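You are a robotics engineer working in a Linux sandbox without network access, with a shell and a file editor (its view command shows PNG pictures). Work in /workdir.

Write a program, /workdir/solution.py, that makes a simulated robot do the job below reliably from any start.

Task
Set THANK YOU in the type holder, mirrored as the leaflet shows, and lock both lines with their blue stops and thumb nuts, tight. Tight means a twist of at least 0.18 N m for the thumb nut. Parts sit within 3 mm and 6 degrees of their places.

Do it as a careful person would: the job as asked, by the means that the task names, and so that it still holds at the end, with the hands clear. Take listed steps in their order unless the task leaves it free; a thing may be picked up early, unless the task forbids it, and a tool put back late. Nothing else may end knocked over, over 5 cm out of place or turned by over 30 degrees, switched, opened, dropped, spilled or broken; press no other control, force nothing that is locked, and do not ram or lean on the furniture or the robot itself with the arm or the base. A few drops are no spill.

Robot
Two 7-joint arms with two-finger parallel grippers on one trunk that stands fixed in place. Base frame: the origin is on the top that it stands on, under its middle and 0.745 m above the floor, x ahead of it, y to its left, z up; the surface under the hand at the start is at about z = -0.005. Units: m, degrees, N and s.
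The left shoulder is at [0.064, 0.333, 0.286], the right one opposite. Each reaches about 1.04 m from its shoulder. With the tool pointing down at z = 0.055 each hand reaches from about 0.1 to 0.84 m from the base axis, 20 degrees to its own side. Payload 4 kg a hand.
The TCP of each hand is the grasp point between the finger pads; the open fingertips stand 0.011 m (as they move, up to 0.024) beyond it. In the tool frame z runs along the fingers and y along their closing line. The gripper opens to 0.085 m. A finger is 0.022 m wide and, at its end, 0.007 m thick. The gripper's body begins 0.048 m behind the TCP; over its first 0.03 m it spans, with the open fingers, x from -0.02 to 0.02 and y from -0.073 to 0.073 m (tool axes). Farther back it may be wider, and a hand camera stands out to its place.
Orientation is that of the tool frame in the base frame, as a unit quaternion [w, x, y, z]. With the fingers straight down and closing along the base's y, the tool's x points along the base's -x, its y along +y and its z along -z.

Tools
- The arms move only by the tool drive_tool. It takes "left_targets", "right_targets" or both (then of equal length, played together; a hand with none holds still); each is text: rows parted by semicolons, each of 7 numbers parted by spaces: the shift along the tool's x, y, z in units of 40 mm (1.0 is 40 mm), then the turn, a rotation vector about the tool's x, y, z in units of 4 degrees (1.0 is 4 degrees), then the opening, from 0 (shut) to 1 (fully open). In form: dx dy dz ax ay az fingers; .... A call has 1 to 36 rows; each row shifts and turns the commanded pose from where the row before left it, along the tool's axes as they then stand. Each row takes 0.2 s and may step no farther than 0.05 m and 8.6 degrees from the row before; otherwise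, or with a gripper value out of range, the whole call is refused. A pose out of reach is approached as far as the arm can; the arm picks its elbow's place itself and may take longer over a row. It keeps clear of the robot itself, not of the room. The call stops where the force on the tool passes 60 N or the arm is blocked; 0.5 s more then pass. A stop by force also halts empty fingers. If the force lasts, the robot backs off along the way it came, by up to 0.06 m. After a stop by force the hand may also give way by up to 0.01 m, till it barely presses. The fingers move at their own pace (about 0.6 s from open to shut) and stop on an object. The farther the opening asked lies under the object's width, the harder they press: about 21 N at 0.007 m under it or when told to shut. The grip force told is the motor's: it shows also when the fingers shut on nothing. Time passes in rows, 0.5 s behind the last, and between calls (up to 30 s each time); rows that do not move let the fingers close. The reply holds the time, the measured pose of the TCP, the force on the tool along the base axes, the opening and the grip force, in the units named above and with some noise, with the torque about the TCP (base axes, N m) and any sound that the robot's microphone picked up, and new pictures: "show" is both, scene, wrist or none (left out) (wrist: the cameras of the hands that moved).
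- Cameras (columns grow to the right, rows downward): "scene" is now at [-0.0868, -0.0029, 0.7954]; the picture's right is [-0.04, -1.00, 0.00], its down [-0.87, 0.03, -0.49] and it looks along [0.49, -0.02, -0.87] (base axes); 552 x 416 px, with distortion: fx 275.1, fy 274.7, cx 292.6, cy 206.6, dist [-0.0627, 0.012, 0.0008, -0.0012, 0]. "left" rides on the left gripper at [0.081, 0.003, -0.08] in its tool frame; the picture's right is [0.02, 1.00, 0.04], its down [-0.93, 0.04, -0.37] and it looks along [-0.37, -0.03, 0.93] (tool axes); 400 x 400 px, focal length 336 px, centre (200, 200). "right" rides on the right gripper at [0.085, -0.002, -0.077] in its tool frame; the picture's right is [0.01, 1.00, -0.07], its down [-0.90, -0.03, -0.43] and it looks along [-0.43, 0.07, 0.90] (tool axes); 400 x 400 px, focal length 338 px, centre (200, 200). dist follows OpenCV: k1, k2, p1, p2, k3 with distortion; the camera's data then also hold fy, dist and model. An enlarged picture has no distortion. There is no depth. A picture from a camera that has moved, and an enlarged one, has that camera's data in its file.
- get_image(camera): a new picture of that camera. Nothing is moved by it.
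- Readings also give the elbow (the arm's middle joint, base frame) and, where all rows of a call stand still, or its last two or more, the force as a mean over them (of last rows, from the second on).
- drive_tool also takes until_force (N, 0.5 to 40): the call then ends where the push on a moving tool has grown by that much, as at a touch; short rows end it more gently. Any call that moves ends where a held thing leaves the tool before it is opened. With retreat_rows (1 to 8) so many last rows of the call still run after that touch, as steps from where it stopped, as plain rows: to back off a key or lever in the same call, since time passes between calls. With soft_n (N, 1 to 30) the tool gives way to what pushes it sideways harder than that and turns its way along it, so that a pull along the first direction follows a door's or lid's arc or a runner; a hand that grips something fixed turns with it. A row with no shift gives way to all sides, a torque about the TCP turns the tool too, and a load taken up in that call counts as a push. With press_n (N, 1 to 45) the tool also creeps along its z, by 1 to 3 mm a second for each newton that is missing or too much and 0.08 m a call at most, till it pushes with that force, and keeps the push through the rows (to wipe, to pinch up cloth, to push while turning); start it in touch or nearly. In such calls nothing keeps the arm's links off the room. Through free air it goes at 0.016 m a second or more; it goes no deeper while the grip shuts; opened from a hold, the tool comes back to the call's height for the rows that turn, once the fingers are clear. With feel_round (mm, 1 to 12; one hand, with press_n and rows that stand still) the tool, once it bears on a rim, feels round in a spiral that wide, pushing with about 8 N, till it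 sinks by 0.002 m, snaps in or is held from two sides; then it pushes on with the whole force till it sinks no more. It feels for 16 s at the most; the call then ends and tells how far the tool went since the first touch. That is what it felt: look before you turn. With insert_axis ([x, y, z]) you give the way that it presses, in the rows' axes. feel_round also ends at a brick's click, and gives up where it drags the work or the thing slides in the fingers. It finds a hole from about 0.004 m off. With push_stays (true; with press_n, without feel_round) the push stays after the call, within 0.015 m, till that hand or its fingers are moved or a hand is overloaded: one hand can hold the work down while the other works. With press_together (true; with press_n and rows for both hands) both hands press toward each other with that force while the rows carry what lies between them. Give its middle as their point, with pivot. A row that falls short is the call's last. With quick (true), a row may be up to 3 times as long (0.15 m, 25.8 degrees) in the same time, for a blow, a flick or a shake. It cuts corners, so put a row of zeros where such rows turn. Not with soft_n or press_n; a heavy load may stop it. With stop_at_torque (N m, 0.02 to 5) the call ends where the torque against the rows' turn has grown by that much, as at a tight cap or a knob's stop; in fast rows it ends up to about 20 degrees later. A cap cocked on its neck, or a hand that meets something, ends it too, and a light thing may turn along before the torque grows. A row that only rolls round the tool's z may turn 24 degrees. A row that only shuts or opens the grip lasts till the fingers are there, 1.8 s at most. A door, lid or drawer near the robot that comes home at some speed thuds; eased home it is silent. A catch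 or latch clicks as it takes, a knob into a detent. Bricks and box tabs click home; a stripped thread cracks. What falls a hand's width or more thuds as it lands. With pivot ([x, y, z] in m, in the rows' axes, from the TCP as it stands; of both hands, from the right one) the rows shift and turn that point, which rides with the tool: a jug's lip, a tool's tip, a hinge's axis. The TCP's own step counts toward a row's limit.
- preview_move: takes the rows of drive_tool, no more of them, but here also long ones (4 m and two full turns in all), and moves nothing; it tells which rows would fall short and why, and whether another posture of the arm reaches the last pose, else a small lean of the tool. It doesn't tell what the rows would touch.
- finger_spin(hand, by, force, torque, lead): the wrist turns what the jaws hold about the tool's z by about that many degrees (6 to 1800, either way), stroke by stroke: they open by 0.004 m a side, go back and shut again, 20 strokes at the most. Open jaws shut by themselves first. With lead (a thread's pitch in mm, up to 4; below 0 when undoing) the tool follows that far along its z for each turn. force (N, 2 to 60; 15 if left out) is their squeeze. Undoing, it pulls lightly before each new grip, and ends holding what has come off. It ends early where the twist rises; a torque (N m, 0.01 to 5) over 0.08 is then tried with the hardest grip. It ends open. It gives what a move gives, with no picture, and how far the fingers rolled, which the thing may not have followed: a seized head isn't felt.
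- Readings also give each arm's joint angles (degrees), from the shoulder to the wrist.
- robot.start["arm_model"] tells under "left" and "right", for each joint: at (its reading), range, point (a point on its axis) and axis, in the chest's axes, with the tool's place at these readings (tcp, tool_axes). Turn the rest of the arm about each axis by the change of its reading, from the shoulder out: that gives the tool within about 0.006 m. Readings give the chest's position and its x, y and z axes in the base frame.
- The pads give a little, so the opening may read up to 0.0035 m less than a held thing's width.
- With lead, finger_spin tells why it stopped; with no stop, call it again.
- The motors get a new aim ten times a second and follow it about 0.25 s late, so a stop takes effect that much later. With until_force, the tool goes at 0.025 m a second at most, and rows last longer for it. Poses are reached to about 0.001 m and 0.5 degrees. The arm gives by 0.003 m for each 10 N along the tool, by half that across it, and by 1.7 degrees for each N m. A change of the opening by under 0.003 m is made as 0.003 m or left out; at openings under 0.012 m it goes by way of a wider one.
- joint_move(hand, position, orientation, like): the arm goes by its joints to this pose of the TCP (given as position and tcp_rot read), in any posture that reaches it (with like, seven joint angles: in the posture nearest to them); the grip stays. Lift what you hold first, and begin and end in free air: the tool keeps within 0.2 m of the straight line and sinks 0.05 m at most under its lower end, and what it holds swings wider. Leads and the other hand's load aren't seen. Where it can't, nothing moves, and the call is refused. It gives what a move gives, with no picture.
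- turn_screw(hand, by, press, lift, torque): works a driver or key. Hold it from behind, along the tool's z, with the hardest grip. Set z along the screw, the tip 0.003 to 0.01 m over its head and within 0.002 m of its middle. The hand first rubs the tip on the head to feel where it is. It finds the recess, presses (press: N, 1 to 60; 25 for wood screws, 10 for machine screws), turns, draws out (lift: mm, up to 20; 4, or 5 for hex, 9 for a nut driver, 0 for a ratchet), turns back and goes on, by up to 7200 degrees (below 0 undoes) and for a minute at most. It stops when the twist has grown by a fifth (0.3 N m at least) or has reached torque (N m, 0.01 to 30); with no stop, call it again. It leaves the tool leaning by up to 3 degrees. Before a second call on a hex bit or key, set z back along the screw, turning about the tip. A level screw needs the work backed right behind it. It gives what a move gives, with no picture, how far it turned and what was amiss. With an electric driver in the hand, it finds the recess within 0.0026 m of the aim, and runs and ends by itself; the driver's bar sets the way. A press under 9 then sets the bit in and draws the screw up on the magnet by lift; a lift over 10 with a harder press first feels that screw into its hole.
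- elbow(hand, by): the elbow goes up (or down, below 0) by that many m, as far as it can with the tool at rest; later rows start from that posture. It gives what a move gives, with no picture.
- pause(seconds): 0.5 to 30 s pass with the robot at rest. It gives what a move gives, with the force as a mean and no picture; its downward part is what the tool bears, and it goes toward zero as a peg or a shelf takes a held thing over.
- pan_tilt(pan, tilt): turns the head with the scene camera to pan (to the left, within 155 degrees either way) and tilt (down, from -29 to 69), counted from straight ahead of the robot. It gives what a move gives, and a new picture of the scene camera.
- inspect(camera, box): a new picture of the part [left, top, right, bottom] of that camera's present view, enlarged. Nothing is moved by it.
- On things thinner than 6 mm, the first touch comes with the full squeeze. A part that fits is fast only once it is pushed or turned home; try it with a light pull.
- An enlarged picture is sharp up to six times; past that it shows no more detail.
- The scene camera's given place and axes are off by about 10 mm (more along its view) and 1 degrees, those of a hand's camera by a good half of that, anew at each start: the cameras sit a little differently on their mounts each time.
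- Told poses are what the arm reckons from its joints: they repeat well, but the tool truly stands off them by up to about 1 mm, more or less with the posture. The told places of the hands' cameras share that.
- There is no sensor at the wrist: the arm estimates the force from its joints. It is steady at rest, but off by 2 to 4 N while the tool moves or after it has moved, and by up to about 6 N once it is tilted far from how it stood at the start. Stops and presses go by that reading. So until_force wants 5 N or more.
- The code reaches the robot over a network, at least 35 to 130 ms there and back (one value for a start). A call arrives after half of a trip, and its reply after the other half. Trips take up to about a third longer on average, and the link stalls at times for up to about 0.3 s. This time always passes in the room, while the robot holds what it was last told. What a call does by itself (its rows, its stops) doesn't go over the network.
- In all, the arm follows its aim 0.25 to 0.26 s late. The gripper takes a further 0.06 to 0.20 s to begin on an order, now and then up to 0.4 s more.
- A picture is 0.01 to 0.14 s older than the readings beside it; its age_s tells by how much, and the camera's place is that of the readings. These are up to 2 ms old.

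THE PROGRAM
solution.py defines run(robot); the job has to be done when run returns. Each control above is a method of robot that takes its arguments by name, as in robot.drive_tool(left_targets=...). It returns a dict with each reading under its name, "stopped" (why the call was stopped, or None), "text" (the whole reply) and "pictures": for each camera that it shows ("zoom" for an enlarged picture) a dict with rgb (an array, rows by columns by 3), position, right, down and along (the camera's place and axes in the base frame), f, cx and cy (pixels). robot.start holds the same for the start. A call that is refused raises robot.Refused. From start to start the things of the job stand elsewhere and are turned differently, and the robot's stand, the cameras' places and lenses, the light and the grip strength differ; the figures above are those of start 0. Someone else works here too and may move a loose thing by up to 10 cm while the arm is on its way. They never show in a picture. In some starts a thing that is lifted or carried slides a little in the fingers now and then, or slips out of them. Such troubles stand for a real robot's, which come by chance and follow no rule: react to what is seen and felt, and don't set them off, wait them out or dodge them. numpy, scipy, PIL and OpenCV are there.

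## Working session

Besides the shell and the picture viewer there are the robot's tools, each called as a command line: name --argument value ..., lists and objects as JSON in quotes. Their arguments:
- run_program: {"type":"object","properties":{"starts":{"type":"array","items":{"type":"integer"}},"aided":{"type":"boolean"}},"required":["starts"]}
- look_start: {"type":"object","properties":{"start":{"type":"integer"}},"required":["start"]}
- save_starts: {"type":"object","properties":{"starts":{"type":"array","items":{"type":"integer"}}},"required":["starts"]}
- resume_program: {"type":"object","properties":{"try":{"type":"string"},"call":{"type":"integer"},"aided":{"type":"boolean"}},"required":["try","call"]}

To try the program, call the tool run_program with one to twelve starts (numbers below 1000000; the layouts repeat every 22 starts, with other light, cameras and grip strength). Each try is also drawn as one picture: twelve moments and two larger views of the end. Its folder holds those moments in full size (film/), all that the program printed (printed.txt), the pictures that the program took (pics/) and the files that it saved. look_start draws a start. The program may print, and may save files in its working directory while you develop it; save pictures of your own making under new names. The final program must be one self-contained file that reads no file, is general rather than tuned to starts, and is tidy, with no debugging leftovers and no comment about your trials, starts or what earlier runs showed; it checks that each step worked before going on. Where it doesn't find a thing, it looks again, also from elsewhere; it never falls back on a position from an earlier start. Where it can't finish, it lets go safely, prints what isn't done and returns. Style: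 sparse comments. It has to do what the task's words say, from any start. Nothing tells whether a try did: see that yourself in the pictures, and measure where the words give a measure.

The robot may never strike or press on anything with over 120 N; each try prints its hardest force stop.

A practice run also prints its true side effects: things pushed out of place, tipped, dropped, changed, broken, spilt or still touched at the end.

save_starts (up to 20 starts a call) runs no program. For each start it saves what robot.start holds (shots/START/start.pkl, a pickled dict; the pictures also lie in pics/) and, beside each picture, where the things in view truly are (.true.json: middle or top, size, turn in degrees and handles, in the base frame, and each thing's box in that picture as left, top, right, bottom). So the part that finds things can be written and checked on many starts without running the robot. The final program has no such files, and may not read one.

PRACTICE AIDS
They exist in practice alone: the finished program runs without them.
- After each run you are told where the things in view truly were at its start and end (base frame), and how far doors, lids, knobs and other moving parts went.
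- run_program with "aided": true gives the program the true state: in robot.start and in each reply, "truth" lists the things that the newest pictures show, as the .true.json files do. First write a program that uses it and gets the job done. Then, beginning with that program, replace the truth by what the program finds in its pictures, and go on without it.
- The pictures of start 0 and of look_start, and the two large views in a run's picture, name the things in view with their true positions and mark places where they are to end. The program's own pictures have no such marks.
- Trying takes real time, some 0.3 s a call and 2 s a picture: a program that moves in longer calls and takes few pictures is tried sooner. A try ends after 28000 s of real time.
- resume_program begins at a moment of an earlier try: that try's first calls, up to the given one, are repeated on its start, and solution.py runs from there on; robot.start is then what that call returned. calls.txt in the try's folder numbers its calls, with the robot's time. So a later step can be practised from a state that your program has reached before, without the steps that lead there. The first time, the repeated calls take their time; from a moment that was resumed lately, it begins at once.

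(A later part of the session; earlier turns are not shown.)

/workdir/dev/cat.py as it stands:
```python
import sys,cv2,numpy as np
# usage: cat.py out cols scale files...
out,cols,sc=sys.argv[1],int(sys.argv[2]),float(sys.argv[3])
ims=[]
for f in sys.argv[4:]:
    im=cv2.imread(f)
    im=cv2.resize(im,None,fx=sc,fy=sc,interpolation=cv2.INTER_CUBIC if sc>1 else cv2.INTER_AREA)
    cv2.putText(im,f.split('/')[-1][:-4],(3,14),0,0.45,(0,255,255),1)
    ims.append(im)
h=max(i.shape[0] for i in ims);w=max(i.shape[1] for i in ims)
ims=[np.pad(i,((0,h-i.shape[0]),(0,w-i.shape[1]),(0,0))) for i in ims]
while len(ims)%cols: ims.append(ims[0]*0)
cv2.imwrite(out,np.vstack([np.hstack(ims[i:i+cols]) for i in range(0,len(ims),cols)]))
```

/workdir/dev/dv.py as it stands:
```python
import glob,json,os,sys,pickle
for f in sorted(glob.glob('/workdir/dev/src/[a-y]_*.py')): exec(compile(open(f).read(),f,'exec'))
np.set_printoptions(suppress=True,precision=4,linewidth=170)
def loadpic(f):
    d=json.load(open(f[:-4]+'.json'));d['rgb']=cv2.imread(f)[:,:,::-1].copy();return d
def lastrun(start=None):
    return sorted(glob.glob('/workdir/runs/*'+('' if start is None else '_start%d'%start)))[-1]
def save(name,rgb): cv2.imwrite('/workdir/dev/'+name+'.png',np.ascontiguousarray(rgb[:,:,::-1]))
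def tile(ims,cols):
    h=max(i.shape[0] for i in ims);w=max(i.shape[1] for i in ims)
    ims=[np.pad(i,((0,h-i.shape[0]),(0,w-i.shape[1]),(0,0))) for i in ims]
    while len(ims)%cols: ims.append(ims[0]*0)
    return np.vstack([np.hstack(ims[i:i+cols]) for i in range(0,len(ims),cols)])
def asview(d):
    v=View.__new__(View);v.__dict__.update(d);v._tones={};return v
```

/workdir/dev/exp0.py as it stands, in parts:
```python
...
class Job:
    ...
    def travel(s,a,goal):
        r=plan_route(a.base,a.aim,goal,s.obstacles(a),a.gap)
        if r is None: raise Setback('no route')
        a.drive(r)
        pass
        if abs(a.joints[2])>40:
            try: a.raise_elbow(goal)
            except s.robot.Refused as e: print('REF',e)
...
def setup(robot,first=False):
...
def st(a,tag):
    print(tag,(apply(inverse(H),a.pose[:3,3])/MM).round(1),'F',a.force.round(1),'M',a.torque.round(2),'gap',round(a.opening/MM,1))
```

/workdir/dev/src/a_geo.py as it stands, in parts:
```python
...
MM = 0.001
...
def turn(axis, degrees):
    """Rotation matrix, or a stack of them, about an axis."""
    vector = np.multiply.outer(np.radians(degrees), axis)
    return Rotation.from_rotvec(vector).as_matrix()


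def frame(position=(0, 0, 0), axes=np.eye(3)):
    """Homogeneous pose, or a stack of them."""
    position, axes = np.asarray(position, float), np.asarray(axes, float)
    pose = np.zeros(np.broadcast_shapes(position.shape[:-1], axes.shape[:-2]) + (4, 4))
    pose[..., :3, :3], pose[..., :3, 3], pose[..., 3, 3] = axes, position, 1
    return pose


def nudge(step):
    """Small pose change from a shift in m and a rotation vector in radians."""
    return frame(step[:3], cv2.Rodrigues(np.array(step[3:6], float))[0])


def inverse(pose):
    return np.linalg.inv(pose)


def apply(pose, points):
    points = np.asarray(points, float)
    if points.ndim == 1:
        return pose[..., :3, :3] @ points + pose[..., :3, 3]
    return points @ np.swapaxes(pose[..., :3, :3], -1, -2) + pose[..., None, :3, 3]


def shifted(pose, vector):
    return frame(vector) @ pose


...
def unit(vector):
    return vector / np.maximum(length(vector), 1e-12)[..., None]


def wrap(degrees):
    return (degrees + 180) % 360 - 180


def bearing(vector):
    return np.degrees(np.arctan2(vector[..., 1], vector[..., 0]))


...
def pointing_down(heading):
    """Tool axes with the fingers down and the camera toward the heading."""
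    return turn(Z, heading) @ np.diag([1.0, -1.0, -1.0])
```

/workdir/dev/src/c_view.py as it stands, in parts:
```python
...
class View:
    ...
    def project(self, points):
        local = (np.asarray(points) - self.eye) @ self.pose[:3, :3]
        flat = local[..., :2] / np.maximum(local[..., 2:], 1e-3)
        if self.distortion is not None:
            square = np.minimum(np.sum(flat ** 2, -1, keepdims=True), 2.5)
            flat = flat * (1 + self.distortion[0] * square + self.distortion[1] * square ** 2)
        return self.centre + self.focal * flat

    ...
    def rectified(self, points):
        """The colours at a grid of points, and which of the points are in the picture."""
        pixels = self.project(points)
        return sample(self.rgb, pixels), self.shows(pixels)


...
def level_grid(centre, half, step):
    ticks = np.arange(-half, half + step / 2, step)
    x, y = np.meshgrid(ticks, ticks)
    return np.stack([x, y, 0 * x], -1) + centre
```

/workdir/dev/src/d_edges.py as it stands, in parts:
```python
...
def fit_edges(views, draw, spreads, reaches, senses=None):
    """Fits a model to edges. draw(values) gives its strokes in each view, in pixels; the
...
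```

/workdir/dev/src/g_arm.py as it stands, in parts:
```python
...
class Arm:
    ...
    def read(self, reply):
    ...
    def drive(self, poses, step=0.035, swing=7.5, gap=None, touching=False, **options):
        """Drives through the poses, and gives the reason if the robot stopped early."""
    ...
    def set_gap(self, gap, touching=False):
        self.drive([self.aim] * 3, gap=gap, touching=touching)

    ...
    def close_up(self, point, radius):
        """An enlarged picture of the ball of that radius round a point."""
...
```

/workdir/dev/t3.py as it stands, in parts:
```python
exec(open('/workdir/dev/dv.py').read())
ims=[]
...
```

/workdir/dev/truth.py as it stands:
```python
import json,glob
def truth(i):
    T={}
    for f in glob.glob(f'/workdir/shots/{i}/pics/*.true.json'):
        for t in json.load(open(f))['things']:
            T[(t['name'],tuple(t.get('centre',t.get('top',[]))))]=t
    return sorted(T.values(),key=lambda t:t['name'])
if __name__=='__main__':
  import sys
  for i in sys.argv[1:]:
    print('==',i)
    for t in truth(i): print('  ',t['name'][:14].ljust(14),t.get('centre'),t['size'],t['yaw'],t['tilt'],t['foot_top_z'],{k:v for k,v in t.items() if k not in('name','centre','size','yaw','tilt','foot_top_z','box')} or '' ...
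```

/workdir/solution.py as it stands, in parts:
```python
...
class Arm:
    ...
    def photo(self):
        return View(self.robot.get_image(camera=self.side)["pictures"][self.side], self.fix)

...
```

View /workdir/dev/a.png

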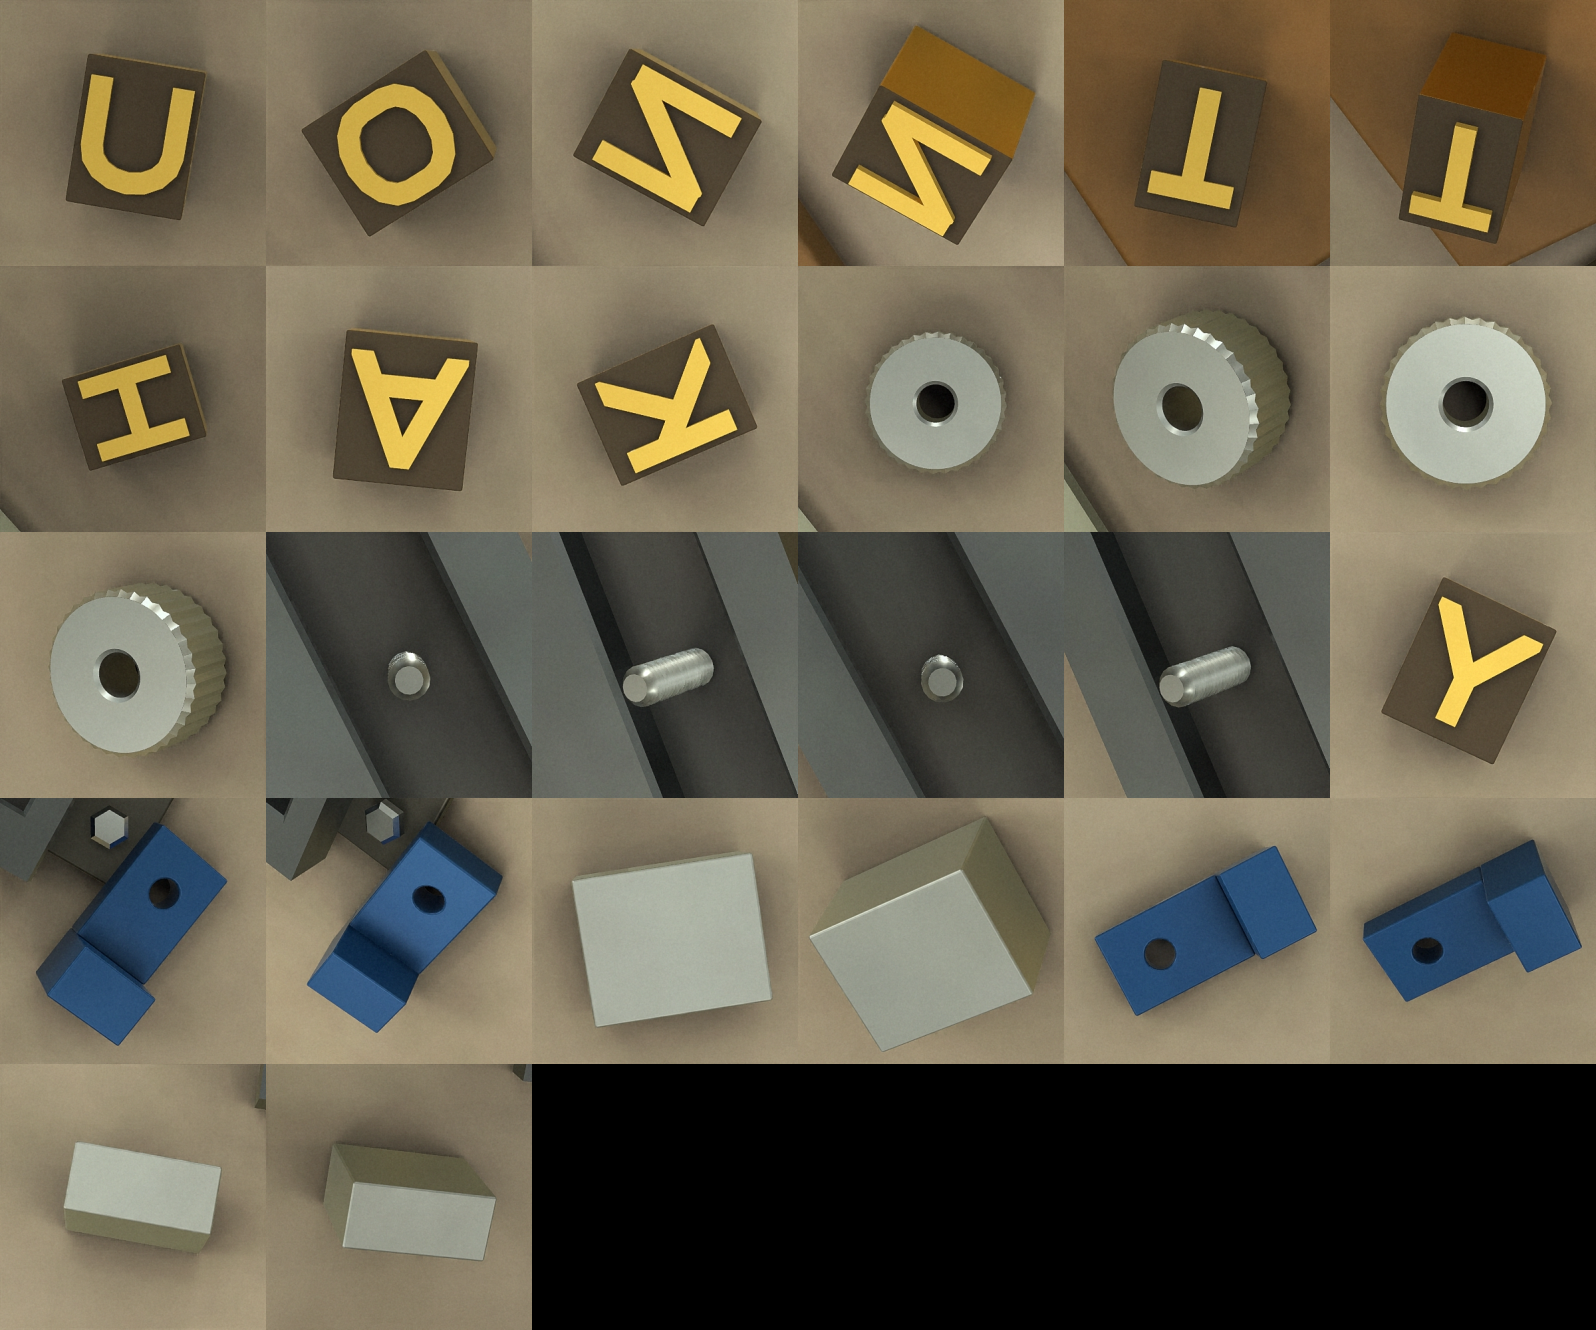

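save_starts --starts '[24,25,26,27,28,29,30,31,32,33,34,35,36,37,38,39,40,41,42,43]'

```text
shots/24: start.pkl, pics/000_scene.true.json, pics/000_right.true.json, pics/000_left.true.json
shots/25: start.pkl, pics/000_scene.true.json, pics/000_right.true.json, pics/000_left.true.json
shots/26: start.pkl, pics/000_scene.true.json, pics/000_right.true.json, pics/000_left.true.json
shots/27: start.pkl, pics/000_scene.true.json, pics/000_right.true.json, pics/000_left.true.json
shots/28: start.pkl, pics/000_scene.true.json, pics/000_right.true.json, pics/000_left.true.json
shots/29: start.pkl, pics/000_scene.true.json, pics/000_right.true.json, pics/000_left.true.json
shots/30: start.pkl, pics/000_scene.true.json, pics/000_right.true.json, pics/000_left.true.json
shots/31: start.pkl, pics/000_scene.true.json, pics/000_right.true.json, pics/000_left.true.json
shots/32: start.pkl, pics/000_scene.true.json, pics/000_right.true.json, pics/000_left.true.json
shots/33: start.pkl, pics/000_scene.true.json, pics/000_right.true.json, pics/000_left.true.json
shots/34: start.pkl, pics/000_scene.true.json, pics/000_right.true.json, pics/000_left.true.json
shots/35: start.pkl, pics/000_scene.true.json, pics/000_right.true.json, pics/000_left.true.json
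shots/36: start.pkl, pics/000_scene.true.json, pics/000_right.true.json, pics/000_left.true.json
shots/37: start.pkl, pics/000_scene.true.json, pics/000_right.true.json, pics/000_left.true.json
shots/38: start.pkl, pics/000_scene.true.json, pics/000_right.true.json, pics/000_left.true.json
shots/39: start.pkl, pics/000_scene.true.json, pics/000_right.true.json, pics/000_left.true.json
shots/40: start.pkl, pics/000_scene.true.json, pics/000_right.true.json, pics/000_left.true.json
shots/41: start.pkl, pics/000_scene.true.json, pics/000_right.true.json, pics/000_left.true.json
shots/42: start.pkl, pics/000_scene.true.json, pics/000_right.true.json, pics/000_left.true.json
shots/43: start.pkl, pics/000_scene.true.json, pics/000_right.true.json, pics/000_left.true.json
```

save_starts --starts '[45,46,47,48,49,50,51,52,53,54,55,56,57,58,59,60,61,62,63,64]'

```text
shots/45: start.pkl, pics/000_scene.true.json, pics/000_right.true.json, pics/000_left.true.json
shots/46: start.pkl, pics/000_scene.true.json, pics/000_right.true.json, pics/000_left.true.json
shots/47: start.pkl, pics/000_scene.true.json, pics/000_right.true.json, pics/000_left.true.json
shots/48: start.pkl, pics/000_scene.true.json, pics/000_right.true.json, pics/000_left.true.json
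shots/49: start.pkl, pics/000_scene.true.json, pics/000_right.true.json, pics/000_left.true.json
shots/50: start.pkl, pics/000_scene.true.json, pics/000_right.true.json, pics/000_left.true.json
shots/51: start.pkl, pics/000_scene.true.json, pics/000_right.true.json, pics/000_left.true.json
shots/52: start.pkl, pics/000_scene.true.json, pics/000_right.true.json, pics/000_left.true.json
shots/53: start.pkl, pics/000_scene.true.json, pics/000_right.true.json, pics/000_left.true.json
shots/54: start.pkl, pics/000_scene.true.json, pics/000_right.true.json, pics/000_left.true.json
shots/55: start.pkl, pics/000_scene.true.json, pics/000_right.true.json, pics/000_left.true.json
shots/56: start.pkl, pics/000_scene.true.json, pics/000_right.true.json, pics/000_left.true.json
shots/57: start.pkl, pics/000_scene.true.json, pics/000_right.true.json, pics/000_left.true.json
shots/58: start.pkl, pics/000_scene.true.json, pics/000_right.true.json, pics/000_left.true.json
shots/59: start.pkl, pics/000_scene.true.json, pics/000_right.true.json, pics/000_left.true.json
shots/60: start.pkl, pics/000_scene.true.json, pics/000_right.true.json, pics/000_left.true.json
shots/61: start.pkl, 
shots/62: start.pkl, pics/000_scene.true.json, pics/000_right.true.json, pics/000_left.true.json
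shots/63: start.pkl, pics/000_scene.true.json, pics/000_right.true.json, pics/000_left.true.json
shots/64: start.pkl, pics/000_scene.true.json, pics/000_right.true.json, pics/000_left.true.json
```

save_starts --starts '[65,66,67,68,69,70,71,72,73,74,75,76,77,78,79,80,81,82,83,84]'

```text
shots/65: start.pkl, pics/000_scene.true.json, pics/000_right.true.json, pics/000_left.true.json
shots/66: start.pkl, pics/000_scene.true.json, pics/000_right.true.json, pics/000_left.true.json
shots/67: start.pkl, pics/000_scene.true.json, pics/000_right.true.json, pics/000_left.true.json
shots/68: start.pkl, pics/000_scene.true.json, pics/000_right.true.json, pics/000_left.true.json
shots/69: start.pkl, pics/000_scene.true.json, pics/000_right.true.json, pics/000_left.true.json
shots/70: start.pkl, pics/000_scene.true.json, pics/000_right.true.json, pics/000_left.true.json
shots/71: start.pkl, pics/000_scene.true.json, pics/000_right.true.json, pics/000_left.true.json
shots/72: start.pkl, pics/000_scene.true.json, pics/000_right.true.json, pics/000_left.true.json
shots/73: start.pkl, pics/000_scene.true.json, pics/000_right.true.json, pics/000_left.true.json
shots/74: start.pkl, pics/000_scene.true.json, pics/000_right.true.json, pics/000_left.true.json
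shots/75: start.pkl, pics/000_scene.true.json, pics/000_right.true.json, pics/000_left.true.json
shots/76: start.pkl, pics/000_scene.true.json, pics/000_right.true.json, pics/000_left.true.json
shots/77: start.pkl, pics/000_scene.true.json, pics/000_right.true.json, pics/000_left.true.json
shots/78: start.pkl, pics/000_scene.true.json, pics/000_right.true.json, pics/000_left.true.json
shots/79: start.pkl, pics/000_scene.true.json, pics/000_right.true.json, pics/000_left.true.json
start 80: the simulator could not run this start; take another
shots/81: start.pkl, pics/000_scene.true.json, pics/000_right.true.json, pics/000_left.true.json
shots/82: start.pkl, pics/000_scene.true.json, pics/000_right.true.json, pics/000_left.true.json
shots/83: start.pkl, 
shots/84: start.pkl, pics/000_scene.true.json, pics/000_right.true.json, pics/000_left.true.json
```

```bash
cd /workdir; python3 - <<'E'
import sys,numpy as np
sys.path.insert(0,'dev')
from truth import truth
n=0;near=[];far=[];pairs=[];names=set()
for i in range(85):
    T=truth(i)
    names|={t['name'] for t in T}
    P=[t for t in T if any(k in t['name'] for k in('letter','spacing','stop','nut'))]
    n+=len(P)
    for t in P:
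        if t['tilt']>2: print(i,i%22,t['name'],t['tilt'],t['foot_top_z'])
        c=np.array(t['centre'][:2]);r=sorted(np.linalg.norm(c-[.06,y]) for y in(.33,-.33))
        if r[0]<0.14: near.append((round(r[0],3),round(r[1],2),i,t['name'][:8]))
        if r[0]>0.72: far.append((round(r[0],3),i,t['name'][:8]))
    if len(P)>1:
        C=np.array([t['centre'][:2] for t in P]);d=np.linalg.norm(C[:,None]-C,axis=-1)+np.eye(len(C));k=np.unravel_index(d.argmin(),d.shape);pairs.append((round(d.min(),3),i,P[k[0]]['name'][:8],P[k[1]]['name'][:8]))
f=lambda L:' | '.join(' '.join(map(str,x)) for x in L)
print(n,names);print(f(sorted(near)));print(f(sorted(far)));print(f(sorted(pairs)[:16]))
E
```

```text
0 0 end stop 14 [-0.005, 0.019]
2 2 letter h type 90 [-0.008, 0.009]
4 4 letter h type 90 [-0.006, 0.01]
22 0 end stop 14 [-0.005, 0.019]
24 2 letter h type 90 [-0.008, 0.009]
26 4 letter h type 90 [-0.006, 0.01]
44 0 end stop 14 [-0.005, 0.019]
46 2 letter h type 90 [-0.008, 0.009]
48 4 letter h type 90 [-0.006, 0.01]
66 0 end stop 14 [-0.005, 0.019]
68 2 letter h type 90 [-0.008, 0.009]
70 4 letter h type 90 [-0.006, 0.01]
1047 {'end stop', 'letter y type', 'letter a type', 'leaflet', 'letter k type', 'short spacing block', 'thumb nut', 'letter h type', 'letter o type', 'letter t type', 'type board', 'letter n type', 'letter u type', 'long spacing block'}
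0.074 0.59 11 short sp | 0.074 0.59 33 short sp | 0.074 0.59 55 short sp | 0.074 0.59 77 short sp | 0.089 0.61 11 end stop | 0.089 0.61 33 end stop | 0.089 0.61 55 end stop | 0.089 0.61 77 end stop | 0.09 0.66 7 thumb nu | 0.09 0.66 29 thumb nu | 0.09 0.66 51 thumb nu | 0.09 0.66 73 thumb nu | 0.09 0.74 39 end stop | 0.091 0.58 16 end stop | 0.091 0.58 38 end stop | 0.091 0.58 60 end stop | 0.091 0.58 82 end stop | 0.093 0.75 11 end stop | 0.093 0.75 33 end stop | 0.093 0.75 55 end stop | 0.093 0.75 77 end stop | 0.096 0.75 71 letter a | 0.098 0.6 0 short sp | 0.098 0.6 22 short sp | 0.098 0.6 44 short sp | 0.098 0.6 66 short sp | 0.111 0.7 70 thumb nu | 0.112 0.7 4 thumb nu | 0.112 0.7 26 thumb nu | 0.112 0.7 48 thumb nu | 0.113 0.55 39 long spa | 0.115 0.57 16 letter y | 0.115 0.57 38 letter y | 0.115 0.57 60 letter y | 0.115 0.57 82 letter y | 0.117 0.71 82 end stop | 0.118 0.71 16 end stop | 0.118 0.71 38 end stop | 0.118 0.71 60 end stop | 0.119 0.69 12 letter n | 0.119 0.69 34 letter n | 0.119 0.69 56 letter n | 0.119 0.69 78 letter n | 0.124 0.54 5 thumb nu | 0.124 0.54 27 thumb nu | 0.124 0.54 49 thumb nu | 0.124 0.54 71 thumb nu | 0.129 0.68 39 letter t | 0.135 0.53 6 end stop | 0.135 0.53 28 end stop | 0.135 0.53 50 end stop | 0.135 0.53 72 end stop | 0.139 0.52 7 end stop | 0.139 0.52 29 end stop | 0.139 0.52 51 end stop | 0.139 0.52 73 end stop
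0.741 8 letter h | 0.741 30 letter h | 0.741 52 letter h | 0.741 74 letter h | 0.766 20 letter u | 0.766 42 letter u | 0.766 64 letter u
0.037 51 letter o short sp | 0.037 73 letter o short sp | 0.041 13 letter k short sp | 0.041 35 letter k short sp | 0.041 57 letter k short sp | 0.041 79 letter k short sp | 0.043 20 letter k letter o | 0.043 42 letter k letter o | 0.043 64 letter k letter o | 0.045 15 letter a letter t | 0.045 37 letter a letter t | 0.045 59 letter a letter t | 0.045 81 letter a letter t | 0.046 8 letter a letter t | 0.046 12 letter o letter t | 0.046 30 letter a letter t
```

```bash
cd /workdir; cat > dev/t4.py <<'E'
exec(open('/workdir/dev/dv.py').read())
N=pickle.load(open('runs/010_start0/near.pkl','rb'));fix,H,s,P=pickle.load(open(f'runs/008_start0/cal.pkl','rb'))
def box_edges(lo,hi):
    c=np.array(list(itertools.product(*zip(lo,hi))))
    return np.array([[c[i],c[j]] for i in range(8) for j in range(i+1,8) if bin(i^j).count('1')==1])
def cut(E,n=8):
    t=(np.arange(n)+.5)/n;m=E[:,None,0]+t[:,None]*(E[:,None,1]-E[:,None,0]);d=unit(E[:,1]-E[:,0])[:,None]*0.2
    return np.stack([m,m+d],2).reshape(-1,2,3)
def circ(x,y,z,r,n=24):
    a=np.arange(n)[:,None]*2*np.pi/n+[0,0.02];return np.stack([x+r*np.cos(a),y+r*np.sin(a),z+0*a],-1)
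def hidden(P,eye,boxes):
    h=np.zeros(len(P),bool);d=eye-P
    for lo,hi in boxes:
        a=(np.array(lo)+.05-P)/d;b=(np.array(hi)-.05-P)/d
        h|=np.maximum(np.minimum(a,b).max(1),0)<np.maximum(a,b).min(1)
    return h
G={}
for n,c,y,v in N: G.setdefault((n,tuple(c),y),[]).append(asview(v))
ims=[];res={};TAB=-0.0048
for (n,c,yaw),V in G.items():
    z0=TAB+(0.0082 if n=='letter t type' else 0)
    if 'letter' in n:
        d0=[dict(t=15,h=17,a=19,n=17,k=16,y=18,o=18,u=17)[n[7]],21.3,22];f=lambda d:([((-d[0]/2,-d[1]/2,0),(d[0]/2,d[1]/2,d[2]))],[])
    elif 'spacing' in n:
        d0=[26 if 'long' in n else 10,21.3,19];f=lambda d:([((-d[0]/2,-d[1]/2,0),(d[0]/2,d[1]/2,d[2]))],[])
    elif 'stop' in n:
        if yaw==120: continue
        d0=[47,21.3,19,14,9.5,-11,3.8];f=lambda d:([((-d[0]/2,-d[1]/2,0),(d[0]/2-d[3],d[1]/2,d[4])),((d[0]/2-d[3],-d[1]/2,0),(d[0]/2,d[1]/2,d[2]))],[circ(d[5],0,d[4],d[6])])
    elif 'nut' in n:
        d0=[11.3,12,3.9];f=lambda d:([],[circ(0,0,d[1],d[0]),circ(0,0,d[1],d[2])])
    else:
        z0=H[2,3];d0=[1.9,17];f=lambda d:([],[circ(0,0,d[1],d[0])])
    d0=np.array(d0,float);T=frame([c[0],c[1],z0],turn(Z,yaw))
    def S(d):
        B,M=f(d);return np.concatenate([cut(box_edges(*b)) for b in B]+M)
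    best=None
    for fl in((0,180) if 'stop' in n else (0,)):
      T1=T@frame(axes=turn(Z,fl))
      vis=[~hidden(S(d0)[:,0],apply(inverse(T1),v.eye)/MM,f(d0)[0]) for v in V]
      for dx,dy in itertools.product((-.0007,0,.0007),repeat=2):
        T2=shifted(T1,[dx,dy,0])
        draw=lambda p,T2=T2,vis=vis:[v.project(apply(T2@nudge([*p[:3],0,0,p[3]]),S(d0+p[4:])[m]*MM)) for v,m in zip(V,vis)]
        sp=np.r_[.002,.002,.001 if len(V)>1 and len(f(d0)[0]) else 1e-6,.03,np.ones(len(d0))]
        if len(V)==1: sp[6]=1e-4
        p,sh=fit_edges(V,draw,sp,[7,6,4,3,2])
        if best is None or np.mean(sh)>best[0]: best=np.mean(sh),p,draw(p),T2@nudge([*p[:3],0,0,p[3]])
    sh,p,uv,T=best;res[n]=(T,d0+p[4:],V)
    print(n[:10],round(sh,2),(d0+p[4:]).round(2),'pos',(T[:3,3]/MM).round(1),(apply(inverse(H),T[:3,3])/MM).round(2) if n=='stud' else '')
    for v,u in zip(V,uv):
        im=v.rgb.copy()
        for q in u[:,0]: cv2.circle(im,tuple(np.rint(q).astype(int)),2,(255,0,0),-1)
        ims.append(cv2.resize(im,(200,200),interpolation=cv2.INTER_AREA))
a=tile(ims,8);gl=[]
for k in 'thankyou':
    T,d,V=res[f'letter {k} type'];g=level_grid([0,0,0.0236],0.012,0.00006)[::-1]
    im=V[0].rectified(apply(T,g))[0];m=((im[...,0]>170)&(im[...,0].astype(int)-im[...,2]>80)).astype(np.uint8)
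    cs,_=cv2.findContours(m,cv2.RETR_LIST,cv2.CHAIN_APPROX_NONE)
    for c in cs:
        if len(c)>80:
            q=cv2.approxPolyDP(c,2.0,True)[:,0];print(k,' '.join('%.1f,%.1f'%tuple(g[v,u,:2]/MM) for u,v in q))
    gl.append(im[:400,:400])
save('a',np.vstack([a,tile(gl,4)]))
E
python3 dev/t4.py
```

```text
letter u t 0.77 [17.07 21.32 22.  ] pos [526.2 269.4  -4.8] 
letter o t 0.88 [18.43 21.45 22.  ] pos [449.6 230.9  -4.8] 
letter n t 0.8 [17.44 21.56 22.14] pos [625.2 111.3  -5.2] 
letter t t 0.69 [14.64 21.6  21.71] pos [448.5 151.2   3.3] 
letter h t 0.91 [16.57 21.43 22.  ] pos [363.2 185.1  -4.8] 
letter a t 0.66 [18.89 21.39 22.  ] pos [562.3  -2.7  -4.8] 
letter k t 0.93 [16.23 21.52 22.  ] pos [509.7 -49.1  -4.8] 
thumb nut 0.96 [11.69 11.56  4.04] pos [289.3 126.8  -4.8] 
thumb nut 0.66 [11.77 10.35  3.4 ] pos [423.  -72.4  -4.8] 
stud 0.68 [ 2.03 15.62] pos [332.9   9.9  11.4] [-116.11  -24.72   -0.  ]
stud 0.67 [ 2.   17.74] pos [290.3  38.3  11.4] [-131.43   24.06    0.  ]
letter y t 1.0 [18.08 21.53 22.  ] pos [ 414.1 -128.    -4.8] 
long spaci 0.71 [25.4  21.56 19.37] pos [ 299.9 -238.    -6.6] 
end stop 0.86 [ 46.4   21.19  19.03  14.13   7.71 -11.27   3.71] pos [ 205.4 -115.3   -4.4] 
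short spac 0.76 [ 9.95 21.54 18.94] pos [ 130.3 -262.7   -6. ] 
t -5.6,8.0 -5.6,5.0 -1.2,4.9 -1.2,-7.8 -1.1,-8.0 1.7,-8.0 1.9,-7.4 1.9,4.8 2.0,5.0 2.9,5.0 6.2,5.0 6.3,8.1
h -7.1,7.9 -7.2,-7.7 -4.2,-7.8 -4.1,-1.4 4.0,-1.4 4.1,-7.8 7.1,-7.8 7.1,7.9 4.1,7.9 4.1,1.6 0.1,1.5 -4.1,1.6 -4.2,7.9
a -0.1,3.5 2.4,-2.0 -2.5,-1.9
a -1.4,8.0 -8.3,-7.4 -8.3,-8.2 -5.3,-8.2 -3.8,-5.0 3.8,-5.0 5.3,-8.2 8.3,-8.2 8.3,-7.3 1.4,8.0
n 7.6,8.2 5.2,8.2 4.9,8.5 4.4,8.4 -4.4,-2.9 -4.6,-1.7 -4.6,8.2 -7.6,8.2 -7.6,-7.6 -5.3,-7.6 -5.0,-7.8 -4.4,-7.7 4.5,3.5 4.5,-7.6 7.6,-7.6
k -7.0,8.2 -7.0,7.4 -1.7,2.5 -0.5,1.1 -7.0,-7.4 -7.0,-8.0 -3.6,-8.1 1.7,-1.0 3.9,-3.0 3.9,-7.9 7.0,-7.9 7.0,7.9 3.9,7.9 3.9,1.3 -3.1,8.1
y -7.9,8.2 -7.9,6.9 -1.6,-1.6 -1.6,-7.9 1.5,-7.9 1.6,-1.6 7.9,6.8 7.9,8.2 5.0,8.2 -0.0,1.6 -5.0,8.2
o -0.2,5.1 2.1,4.8 3.7,4.0 4.7,3.0 5.0,1.8 5.0,-1.7 4.7,-2.8 3.7,-4.0 2.0,-4.7 0.3,-5.0 -2.2,-4.7 -3.7,-4.0 -4.7,-2.8 -5.1,-1.3 -5.0,1.9 -4.7,2.9 -3.7,4.0 -2.4,4.7
o -0.4,8.2 -3.1,7.7 -5.6,6.5 -7.4,4.5 -8.1,2.2 -8.1,-2.0 -7.4,-4.4 -5.6,-6.4 -2.9,-7.7 0.4,-8.0 2.9,-7.7 5.6,-6.4 7.3,-4.6 8.1,-2.0 8.1,2.2 7.4,4.5 5.5,6.5 2.9,7.8
u 7.4,8.0 4.4,8.0 4.4,-1.6 4.2,-2.6 3.4,-3.7 1.7,-4.7 0.2,-4.9 -1.7,-4.6 -2.9,-4.0 -4.1,-2.8 -4.4,-0.4 -4.4,8.0 -7.4,8.0 -7.3,-2.1 -6.7,-4.4 -5.2,-6.2 -2.8,-7.6 0.3,-8.0 2.8,-7.6 5.3,-6.1 6.8,-4.3 7.4,-2.3
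```

View /workdir/dev/a.png

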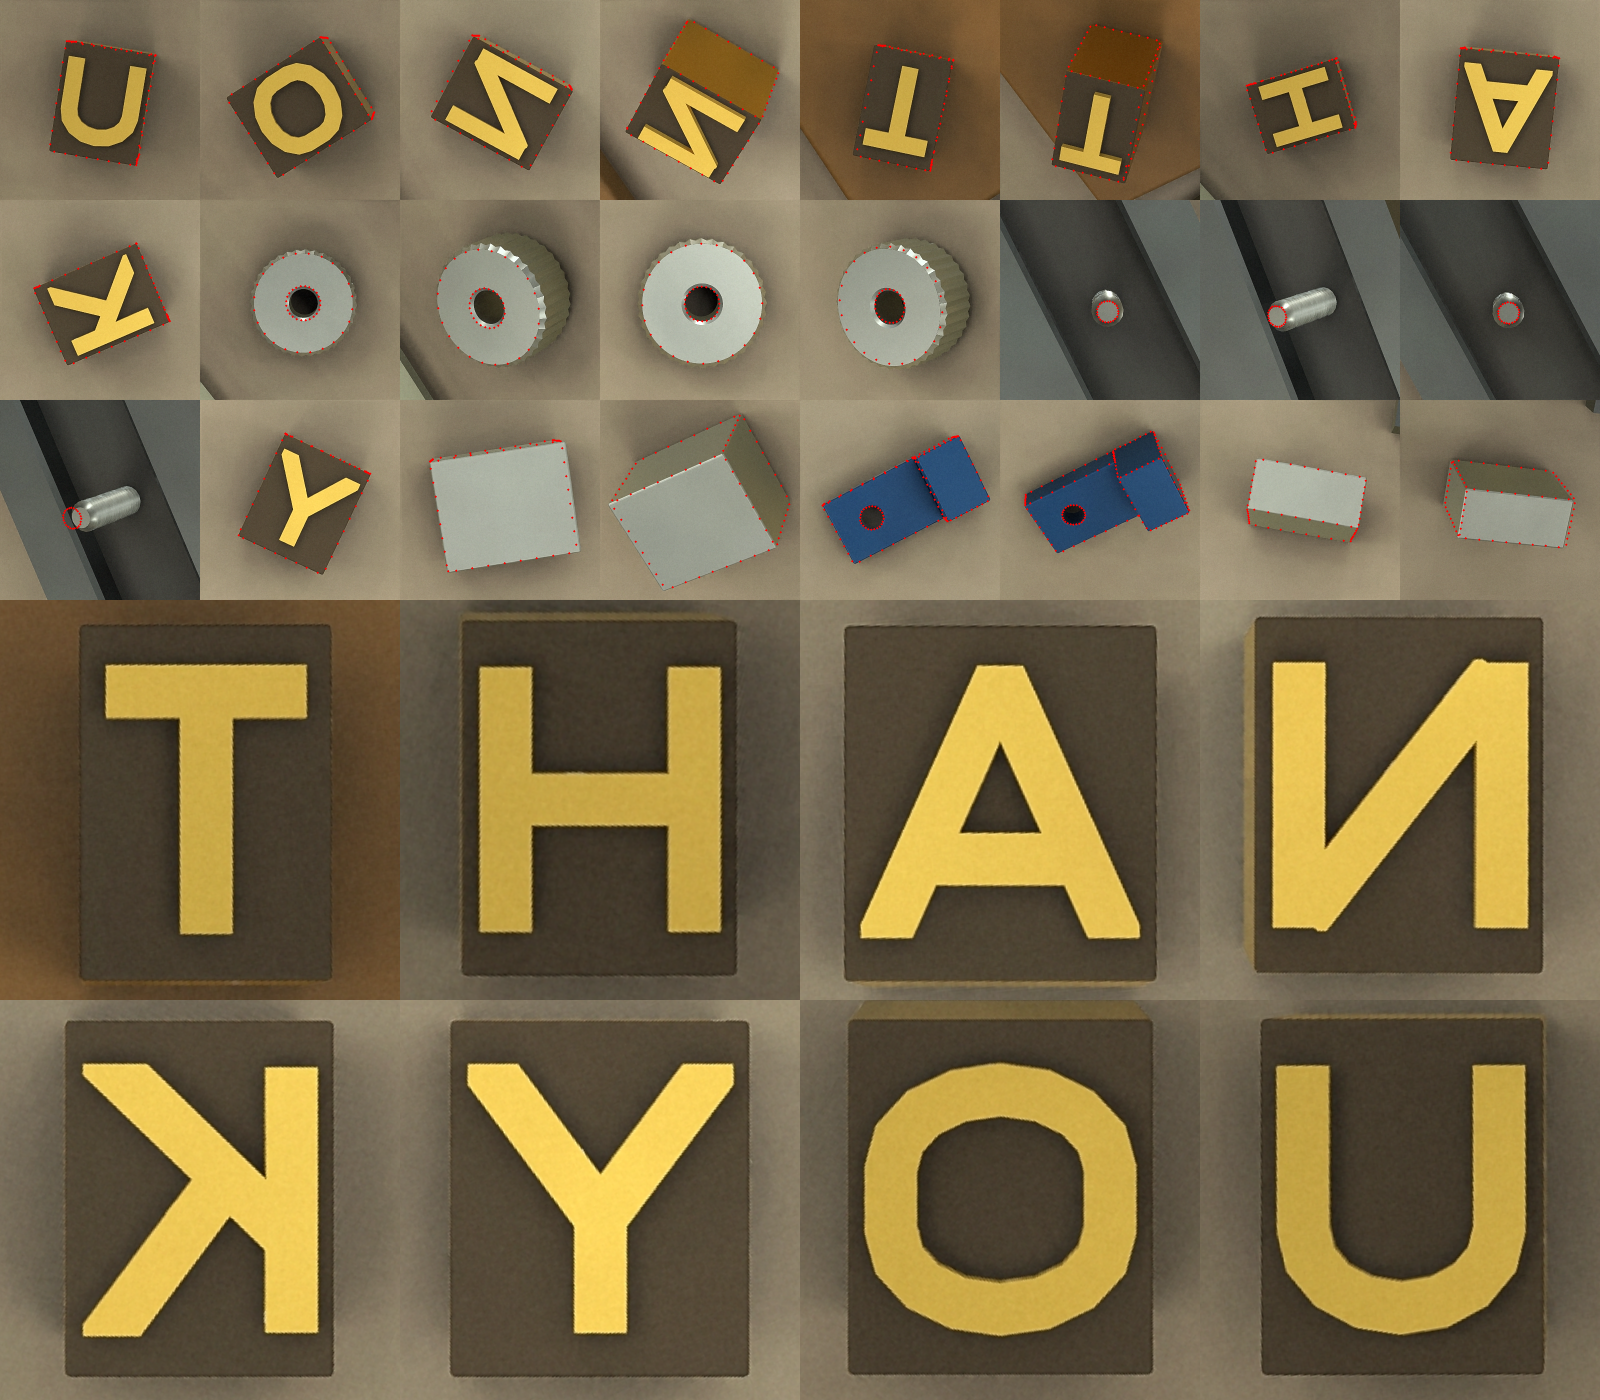

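```bash
cd /workdir; python3 - <<'E'
exec(open('dev/t4.py').read().replace("print(","(lambda *a:0)("))
T=res['end stop'][0];print(T[:3,3],bearing(T[:3,0]))
E
cat > dev/exp.py <<'E'
def hp(x,y,z,h=0): return H@frame(np.array([x,y,z])*MM,pointing_down(h))
def shot(a,name,r=0.04):
    v=a.close_up(apply(a.pose,[0,0,0.025]),r);cv2.imwrite(name+'.png',v.rgb[:,:,::-1]);pickle.dump((v.__dict__,a.pose,a.opening),open(name+'.pkl','wb'))
def run(robot):
    J,a=setup(robot,True);J.table=-0.005
    S=frame([0.2054,-0.1153,-0.0048],turn(Z,YAW))
    g=frame([0.014,0,0.009+0.024],pointing_down(0 if abs(wrap(YAW+72))<90 else 180))
    J.travel(a,shifted(S@g,0.06*Z));a.drive([S@g],step=0.015);a.set_gap(0,True);st(a,'grip');a.drive([shifted(S@g,0.06*Z)],step=0.015)
    P=H@frame([-0.116+0.0113,-0.0245,-0.006])@g
    J.table=0.02;J.travel(a,shifted(P,0.06*Z));a.drive([shifted(P,0.026*Z)],step=0.01);st(a,'over');shot(a,'s1')
    print(a.drive([shifted(P,-0.003*Z)],step=0.002,until_force=6));st(a,'down');shot(a,'s2')
    a.set_gap(0.034,True);st(a,'open');a.drive([shifted(P,0.06*Z)],step=0.015);a.gap=0.04
    G=frame([0.423,-0.0724,-0.0048+0.002+0.024],pointing_down(-30));J.table=0
    J.travel(a,shifted(G,0.06*Z));a.drive([G],step=0.015);a.set_gap(0,True);st(a,'grip');a.drive([shifted(G,0.07*Z)],step=0.015)
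    P=hp(-116,-24.5,16+2+24)
    J.table=0.02;J.travel(a,shifted(P,0.03*Z));a.drive([shifted(P,0.003*Z)],step=0.01);st(a,'over');shot(a,'s3')
    r=a.read(robot.drive_tool(left_targets=';'.join(['0 0 0 0 0 0 0']*8),press_n=8,feel_round=3));print(r['text']);st(a,'felt');shot(a,'s4')
    for i in range(4):
        r=a.read(robot.finger_spin(hand='left',by=[60,90,180,360][i],force=15,torque=0.25,lead=1.0));print(r['time_s'],r['stopped'],[l for l in r['text'].split('\n') if not l.startswith(('left_','right_','chest','head','time'))],a.joints[6]);st(a,'spun')
    shot(a,'s5')
E
```

```text
[ 0.2054 -0.1153 -0.0044] -132.61199889686964
```

```bash
cd /workdir; sed -i 's/YAW/-132.6/g' dev/exp.py; cat dev/src/[a-g]_*.py dev/exp0.py dev/exp.py > solution.py
```

```text
(no output)
```

run_program --starts '[0]' --aided true

```text
start 0: the program ran to its end; ended at 153 s after 32 calls; force stops 0; side effects: the hand isn't clear of th stop0; picture: runs/014_start0/film.png
truly, at the start (base frame, m): letter t type middle [0.449, 0.152, 0.015], turned 76.0 degrees; letter h type middle [0.363, 0.185, 0.007], turned -166.0 degrees; letter a type middle [0.563, -0.002, 0.007], turned 93.0 degrees; letter n type middle [0.625, 0.111, 0.007], turned 153.0 degrees; letter k type middle [0.51, -0.049, 0.007], turned -154.0 degrees; letter y type middle [0.414, -0.128, 0.007], turned -105.0 degrees; letter o type middle [0.45, 0.231, 0.007], turned -159.0 degrees; letter u type middle [0.526, 0.27, 0.007], turned -104.0 degrees; short spacing block middle [0.131, -0.263, 0.004], turned -91.0 degrees; end stop middle [0.206, -0.115, 0.004], turned -133.0 degrees; long spacing block middle [0.3, -0.238, 0.004], turned -107.0 degrees; end stop middle [0.224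, 0.013, 0.007], turned 120.0 degrees; thumb nut middle [0.289, 0.127, 0.001], turned -111.0 degrees; thumb nut middle [0.423, -0.073, 0.001], turned 105.0 degrees; leaflet middle [0.295, 0.29, 0.121], turned 39.0 degrees; type board middle [0.527, 0.158, -0.001], turned 31.0 degrees
truly, at the end (base frame, m): letter t type middle [0.449, 0.152, 0.015], turned 76.0 degrees; letter h type middle [0.363, 0.185, 0.007], turned -166.0 degrees; letter n type middle [0.625, 0.111, 0.007], turned 153.0 degrees; letter k type middle [0.51, -0.049, 0.007], turned -154.0 degrees; letter y type middle [0.414, -0.128, 0.007], turned -105.0 degrees; letter o type middle [0.45, 0.231, 0.007], turned -159.0 degrees; letter u type middle [0.526, 0.27, 0.007], turned -104.0 degrees; short spacing block middle [0.131, -0.263, 0.004], turned -91.0 degrees; end stop middle [0.341, 0.016, 0.016], turned 39.0 degrees; long spacing block middle [0.3, -0.238, 0.004], turned -107.0 degrees; end stop middle [0.224, 0.013, 0.007], turned 120.0 degrees; thumb nut middle [0.289, 0.127, 0.001], turned -111.0 degrees; thumb nut middle [0.333, 0.01, 0.024], turned -151.0 degrees; type board middle [0.527, 0.158, -0.001], turned 31.0 degrees; leaflet middle [0.295, 0.29, 0.121], turned 39.0 degrees; small tea carton middle [-0.255, -0.591, 0.026], turned 42.0 degrees
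grip [-308.   -44.    16.3] F [-2.6 -0.2 -0.6] M [-0.03 -0.3   0.1 ] gap 21.5
over [-90.3 -24.6  52.2] F [-2.8 -0.9  2.2] M [ 0.15 -0.3   0.23] gap 21.5
stopped in row 15 (left hand): the force on the tool changed by as much as was asked; the commanded pose now lies on the row's line, as far along as the tool got
down [-91.1 -24.3  28.5] F [-2.3 -1.1  0.8] M [ 0.21 -0.34  0.25] gap 21.5
open [-91.1 -24.3  28.4] F [-2.  -1.4  0.1] M [ 0.19 -0.34  0.26] gap 34.4
grip [ -97.8 -145.8    9.6] F [-1.5 -2.5  0.4] M [ 0.33 -0.09  0.19] gap 24.8
over [-115.6  -24.8   44.4] F [-1.8 -2.1 -0.7] M [ 0.28 -0.37  0.26] gap 24.8
time_s: 86.2
left_position: [0.332, 0.0096, 0.0444]
left_tcp_rot: [-0.002, 0.945, 0.326, 0.015]
left_wrist_force: [-3.7, -1.6, 7.8]
left_mean force: [-2.7, -1.93, 6.76]
left_ft_torque: [0.08, -0.45, 0.24]
left_opening: 0.0241
left_grip_force: 20.4
left_joint angles: [58.3, 37.1, 10.8, 111.8, -9.2, 31.4, -79.8]
left_elbow: [0.199, 0.1161, 0.621]
right_position: [-0.14, -0.6766, 0.4496]
right_tcp_rot: [0.0, -0.5, 0.866, -0.002]
right_wrist_force: [-1.2, 0.4, 0.1]
right_mean force: [-1.08, 0.46, 0.17]
right_ft_torque: [-0.11, -0.15, -0.09]
right_opening: 0.0407
right_grip_force: 0.0
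right_joint angles: [-117.7, 12.5, 3.7, 66.0, -1.0, 101.4, 1.1]
right_elbow: [0.013, -0.408, 0.697]
left joints allow a turn about the tool's z of: [330.0, -150.0]
the left tool went since the first touch: [-0.0004, -0.0001, -0.002]
chest position: [0.0001, -0.0, 0.2859]
chest axes: [[1.0, 0.0, 0.0001], [0.0, 1.0, 0.0], [-0.0001, 0.0, 1.0]]
head pan, tilt: [-2.3, 60.7]
felt [-117.   -24.4   33. ] F [-3.7 -1.6  7.8] M [ 0.08 -0.45  0.24] gap 24.1
92.3 None ['fingers rolled: 60.0', 'strokes: 1'] -36.5
spun [-117.8  -23.5   30.7] F [-3.8 -4.3  2.7] M [ 0.41 -0.11  0.09] gap 38.9
112.4 None ['fingers rolled: 90.0', 'strokes: 2'] 7.0
spun [-117.4  -25.8   38.3] F [-2.1 -0.5 -0.6] M [ 0.09 -0.28  0.09] gap 57.7
121.7 None ['fingers rolled: 180.0', 'strokes: 2'] 155.1
spun [-116.   -23.3   38.2] F [-2.8 -1.4 -0.3] M [ 0.17 -0.44  0.07] gap 37.7
153.3 None ['fingers rolled: 360.0', 'strokes: 3'] 155.7
spun [-116.5  -24.2   38.3] F [-2.2 -1.2 -0.4] M [ 0.06 -0.43  0.13] gap 37.7
```

```bash
cd /workdir; python3 dev/cat.py dev/a.png 3 1 runs/014_start0/s?.png; tail -8 runs/014_start0/calls.txt | cut -c1-300
```

```text
25 68.6 s inspect
26 86.2 s drive_tool
27 86.2 s inspect
28 92.3 s finger_spin
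29 112.4 s finger_spin
30 121.7 s finger_spin
31 153.3 s finger_spin
32 153.4 s inspect
```

View /workdir/dev/a.png

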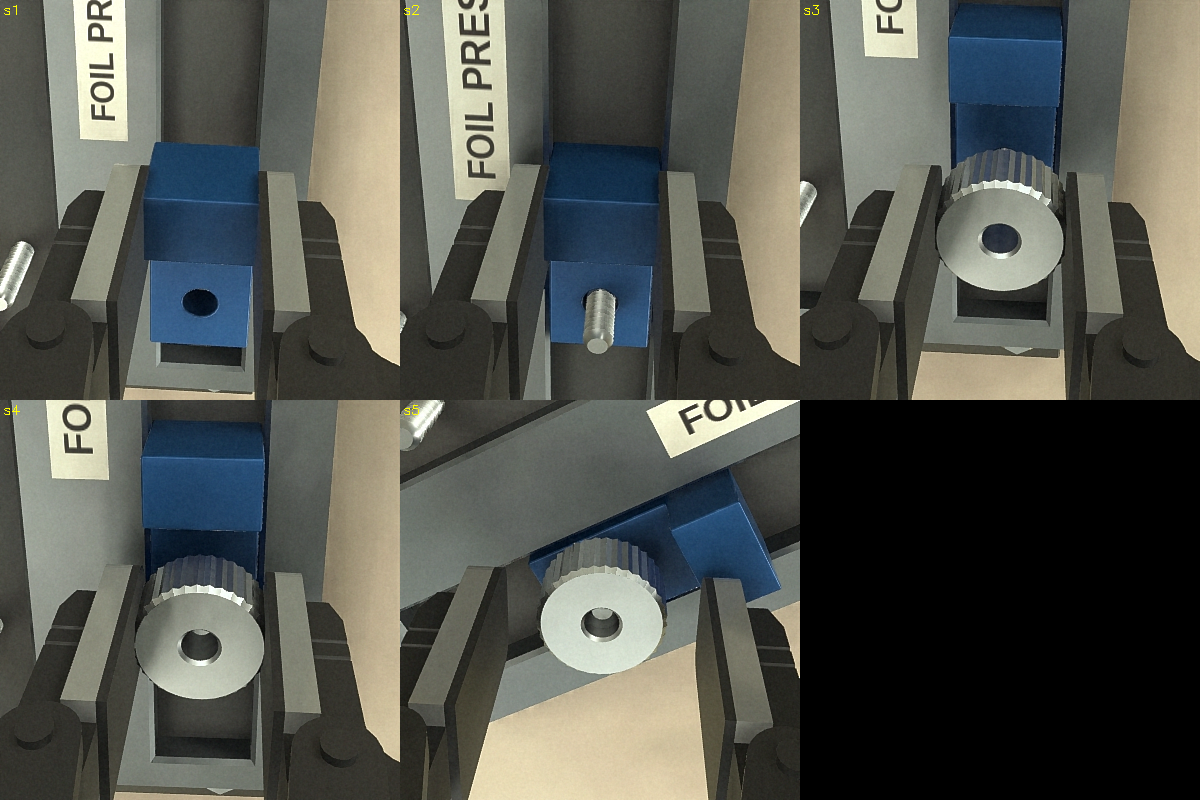

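```bash
cd /workdir; cat > dev/exp.py <<'E'
def hp(x,y,z,h=0): return H@frame(np.array([x,y,z])*MM,pointing_down(h))
def shot(a,name,r=0.04):
    v=a.close_up(apply(a.pose,[0,0,0.025]),r);cv2.imwrite(name+'.png',v.rgb[:,:,::-1]);pickle.dump((v.__dict__,a.pose,a.opening),open(name+'.pkl','wb'))
def run(robot):
    print('arm_model' in robot.start)
    robot.start.setdefault('arm_model',{k:{'point':[[0.06,y,0]]} for k,y in(('left',.33),('right',-.33))})
    J,a=setup(robot)
    od=robot.drive_tool
    def dt(**k):
        r=od(**k);x=[l for l in r['text'].split('\n') if not l.startswith(('left','right','chest','head','time'))]
        if x: print(x)
        a.t=r['time_s'];return r
    a.robot=type('R',(),dict(drive_tool=staticmethod(dt),inspect=staticmethod(robot.inspect)))
    a.set_gap(0.031,True);z=32.5
    for i in range(38):
        a.drive([hp(-116.3,-24.5,z,25)],swing=8,touching=True);m0=a.torque[2];a.set_gap(0,True);m1=a.torque[2]
        a.drive([hp(-116.3,-24.5,z-0.14,-25)],swing=8,touching=True);m2=a.torque[2];f=a.force;ang=bearing((inverse(H)@a.pose)[:3,0])
        a.set_gap(0.031,True);print(i,a.t,m0,m1,m2,a.torque[2],'d',round(m2-a.torque[2],2),(f-a.force).round(0),round(ang,1));z=max(z-0.14,28.7)
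        if i%8==5: shot(a,'n%02d'%i)
    a.drive([shifted(a.aim,0.06*Z)]);a.photo() if 0 else robot.get_image(camera='left')
E
cat dev/src/[a-g]_*.py dev/exp0.py dev/exp.py > solution.py
```

```text
(no output)
```

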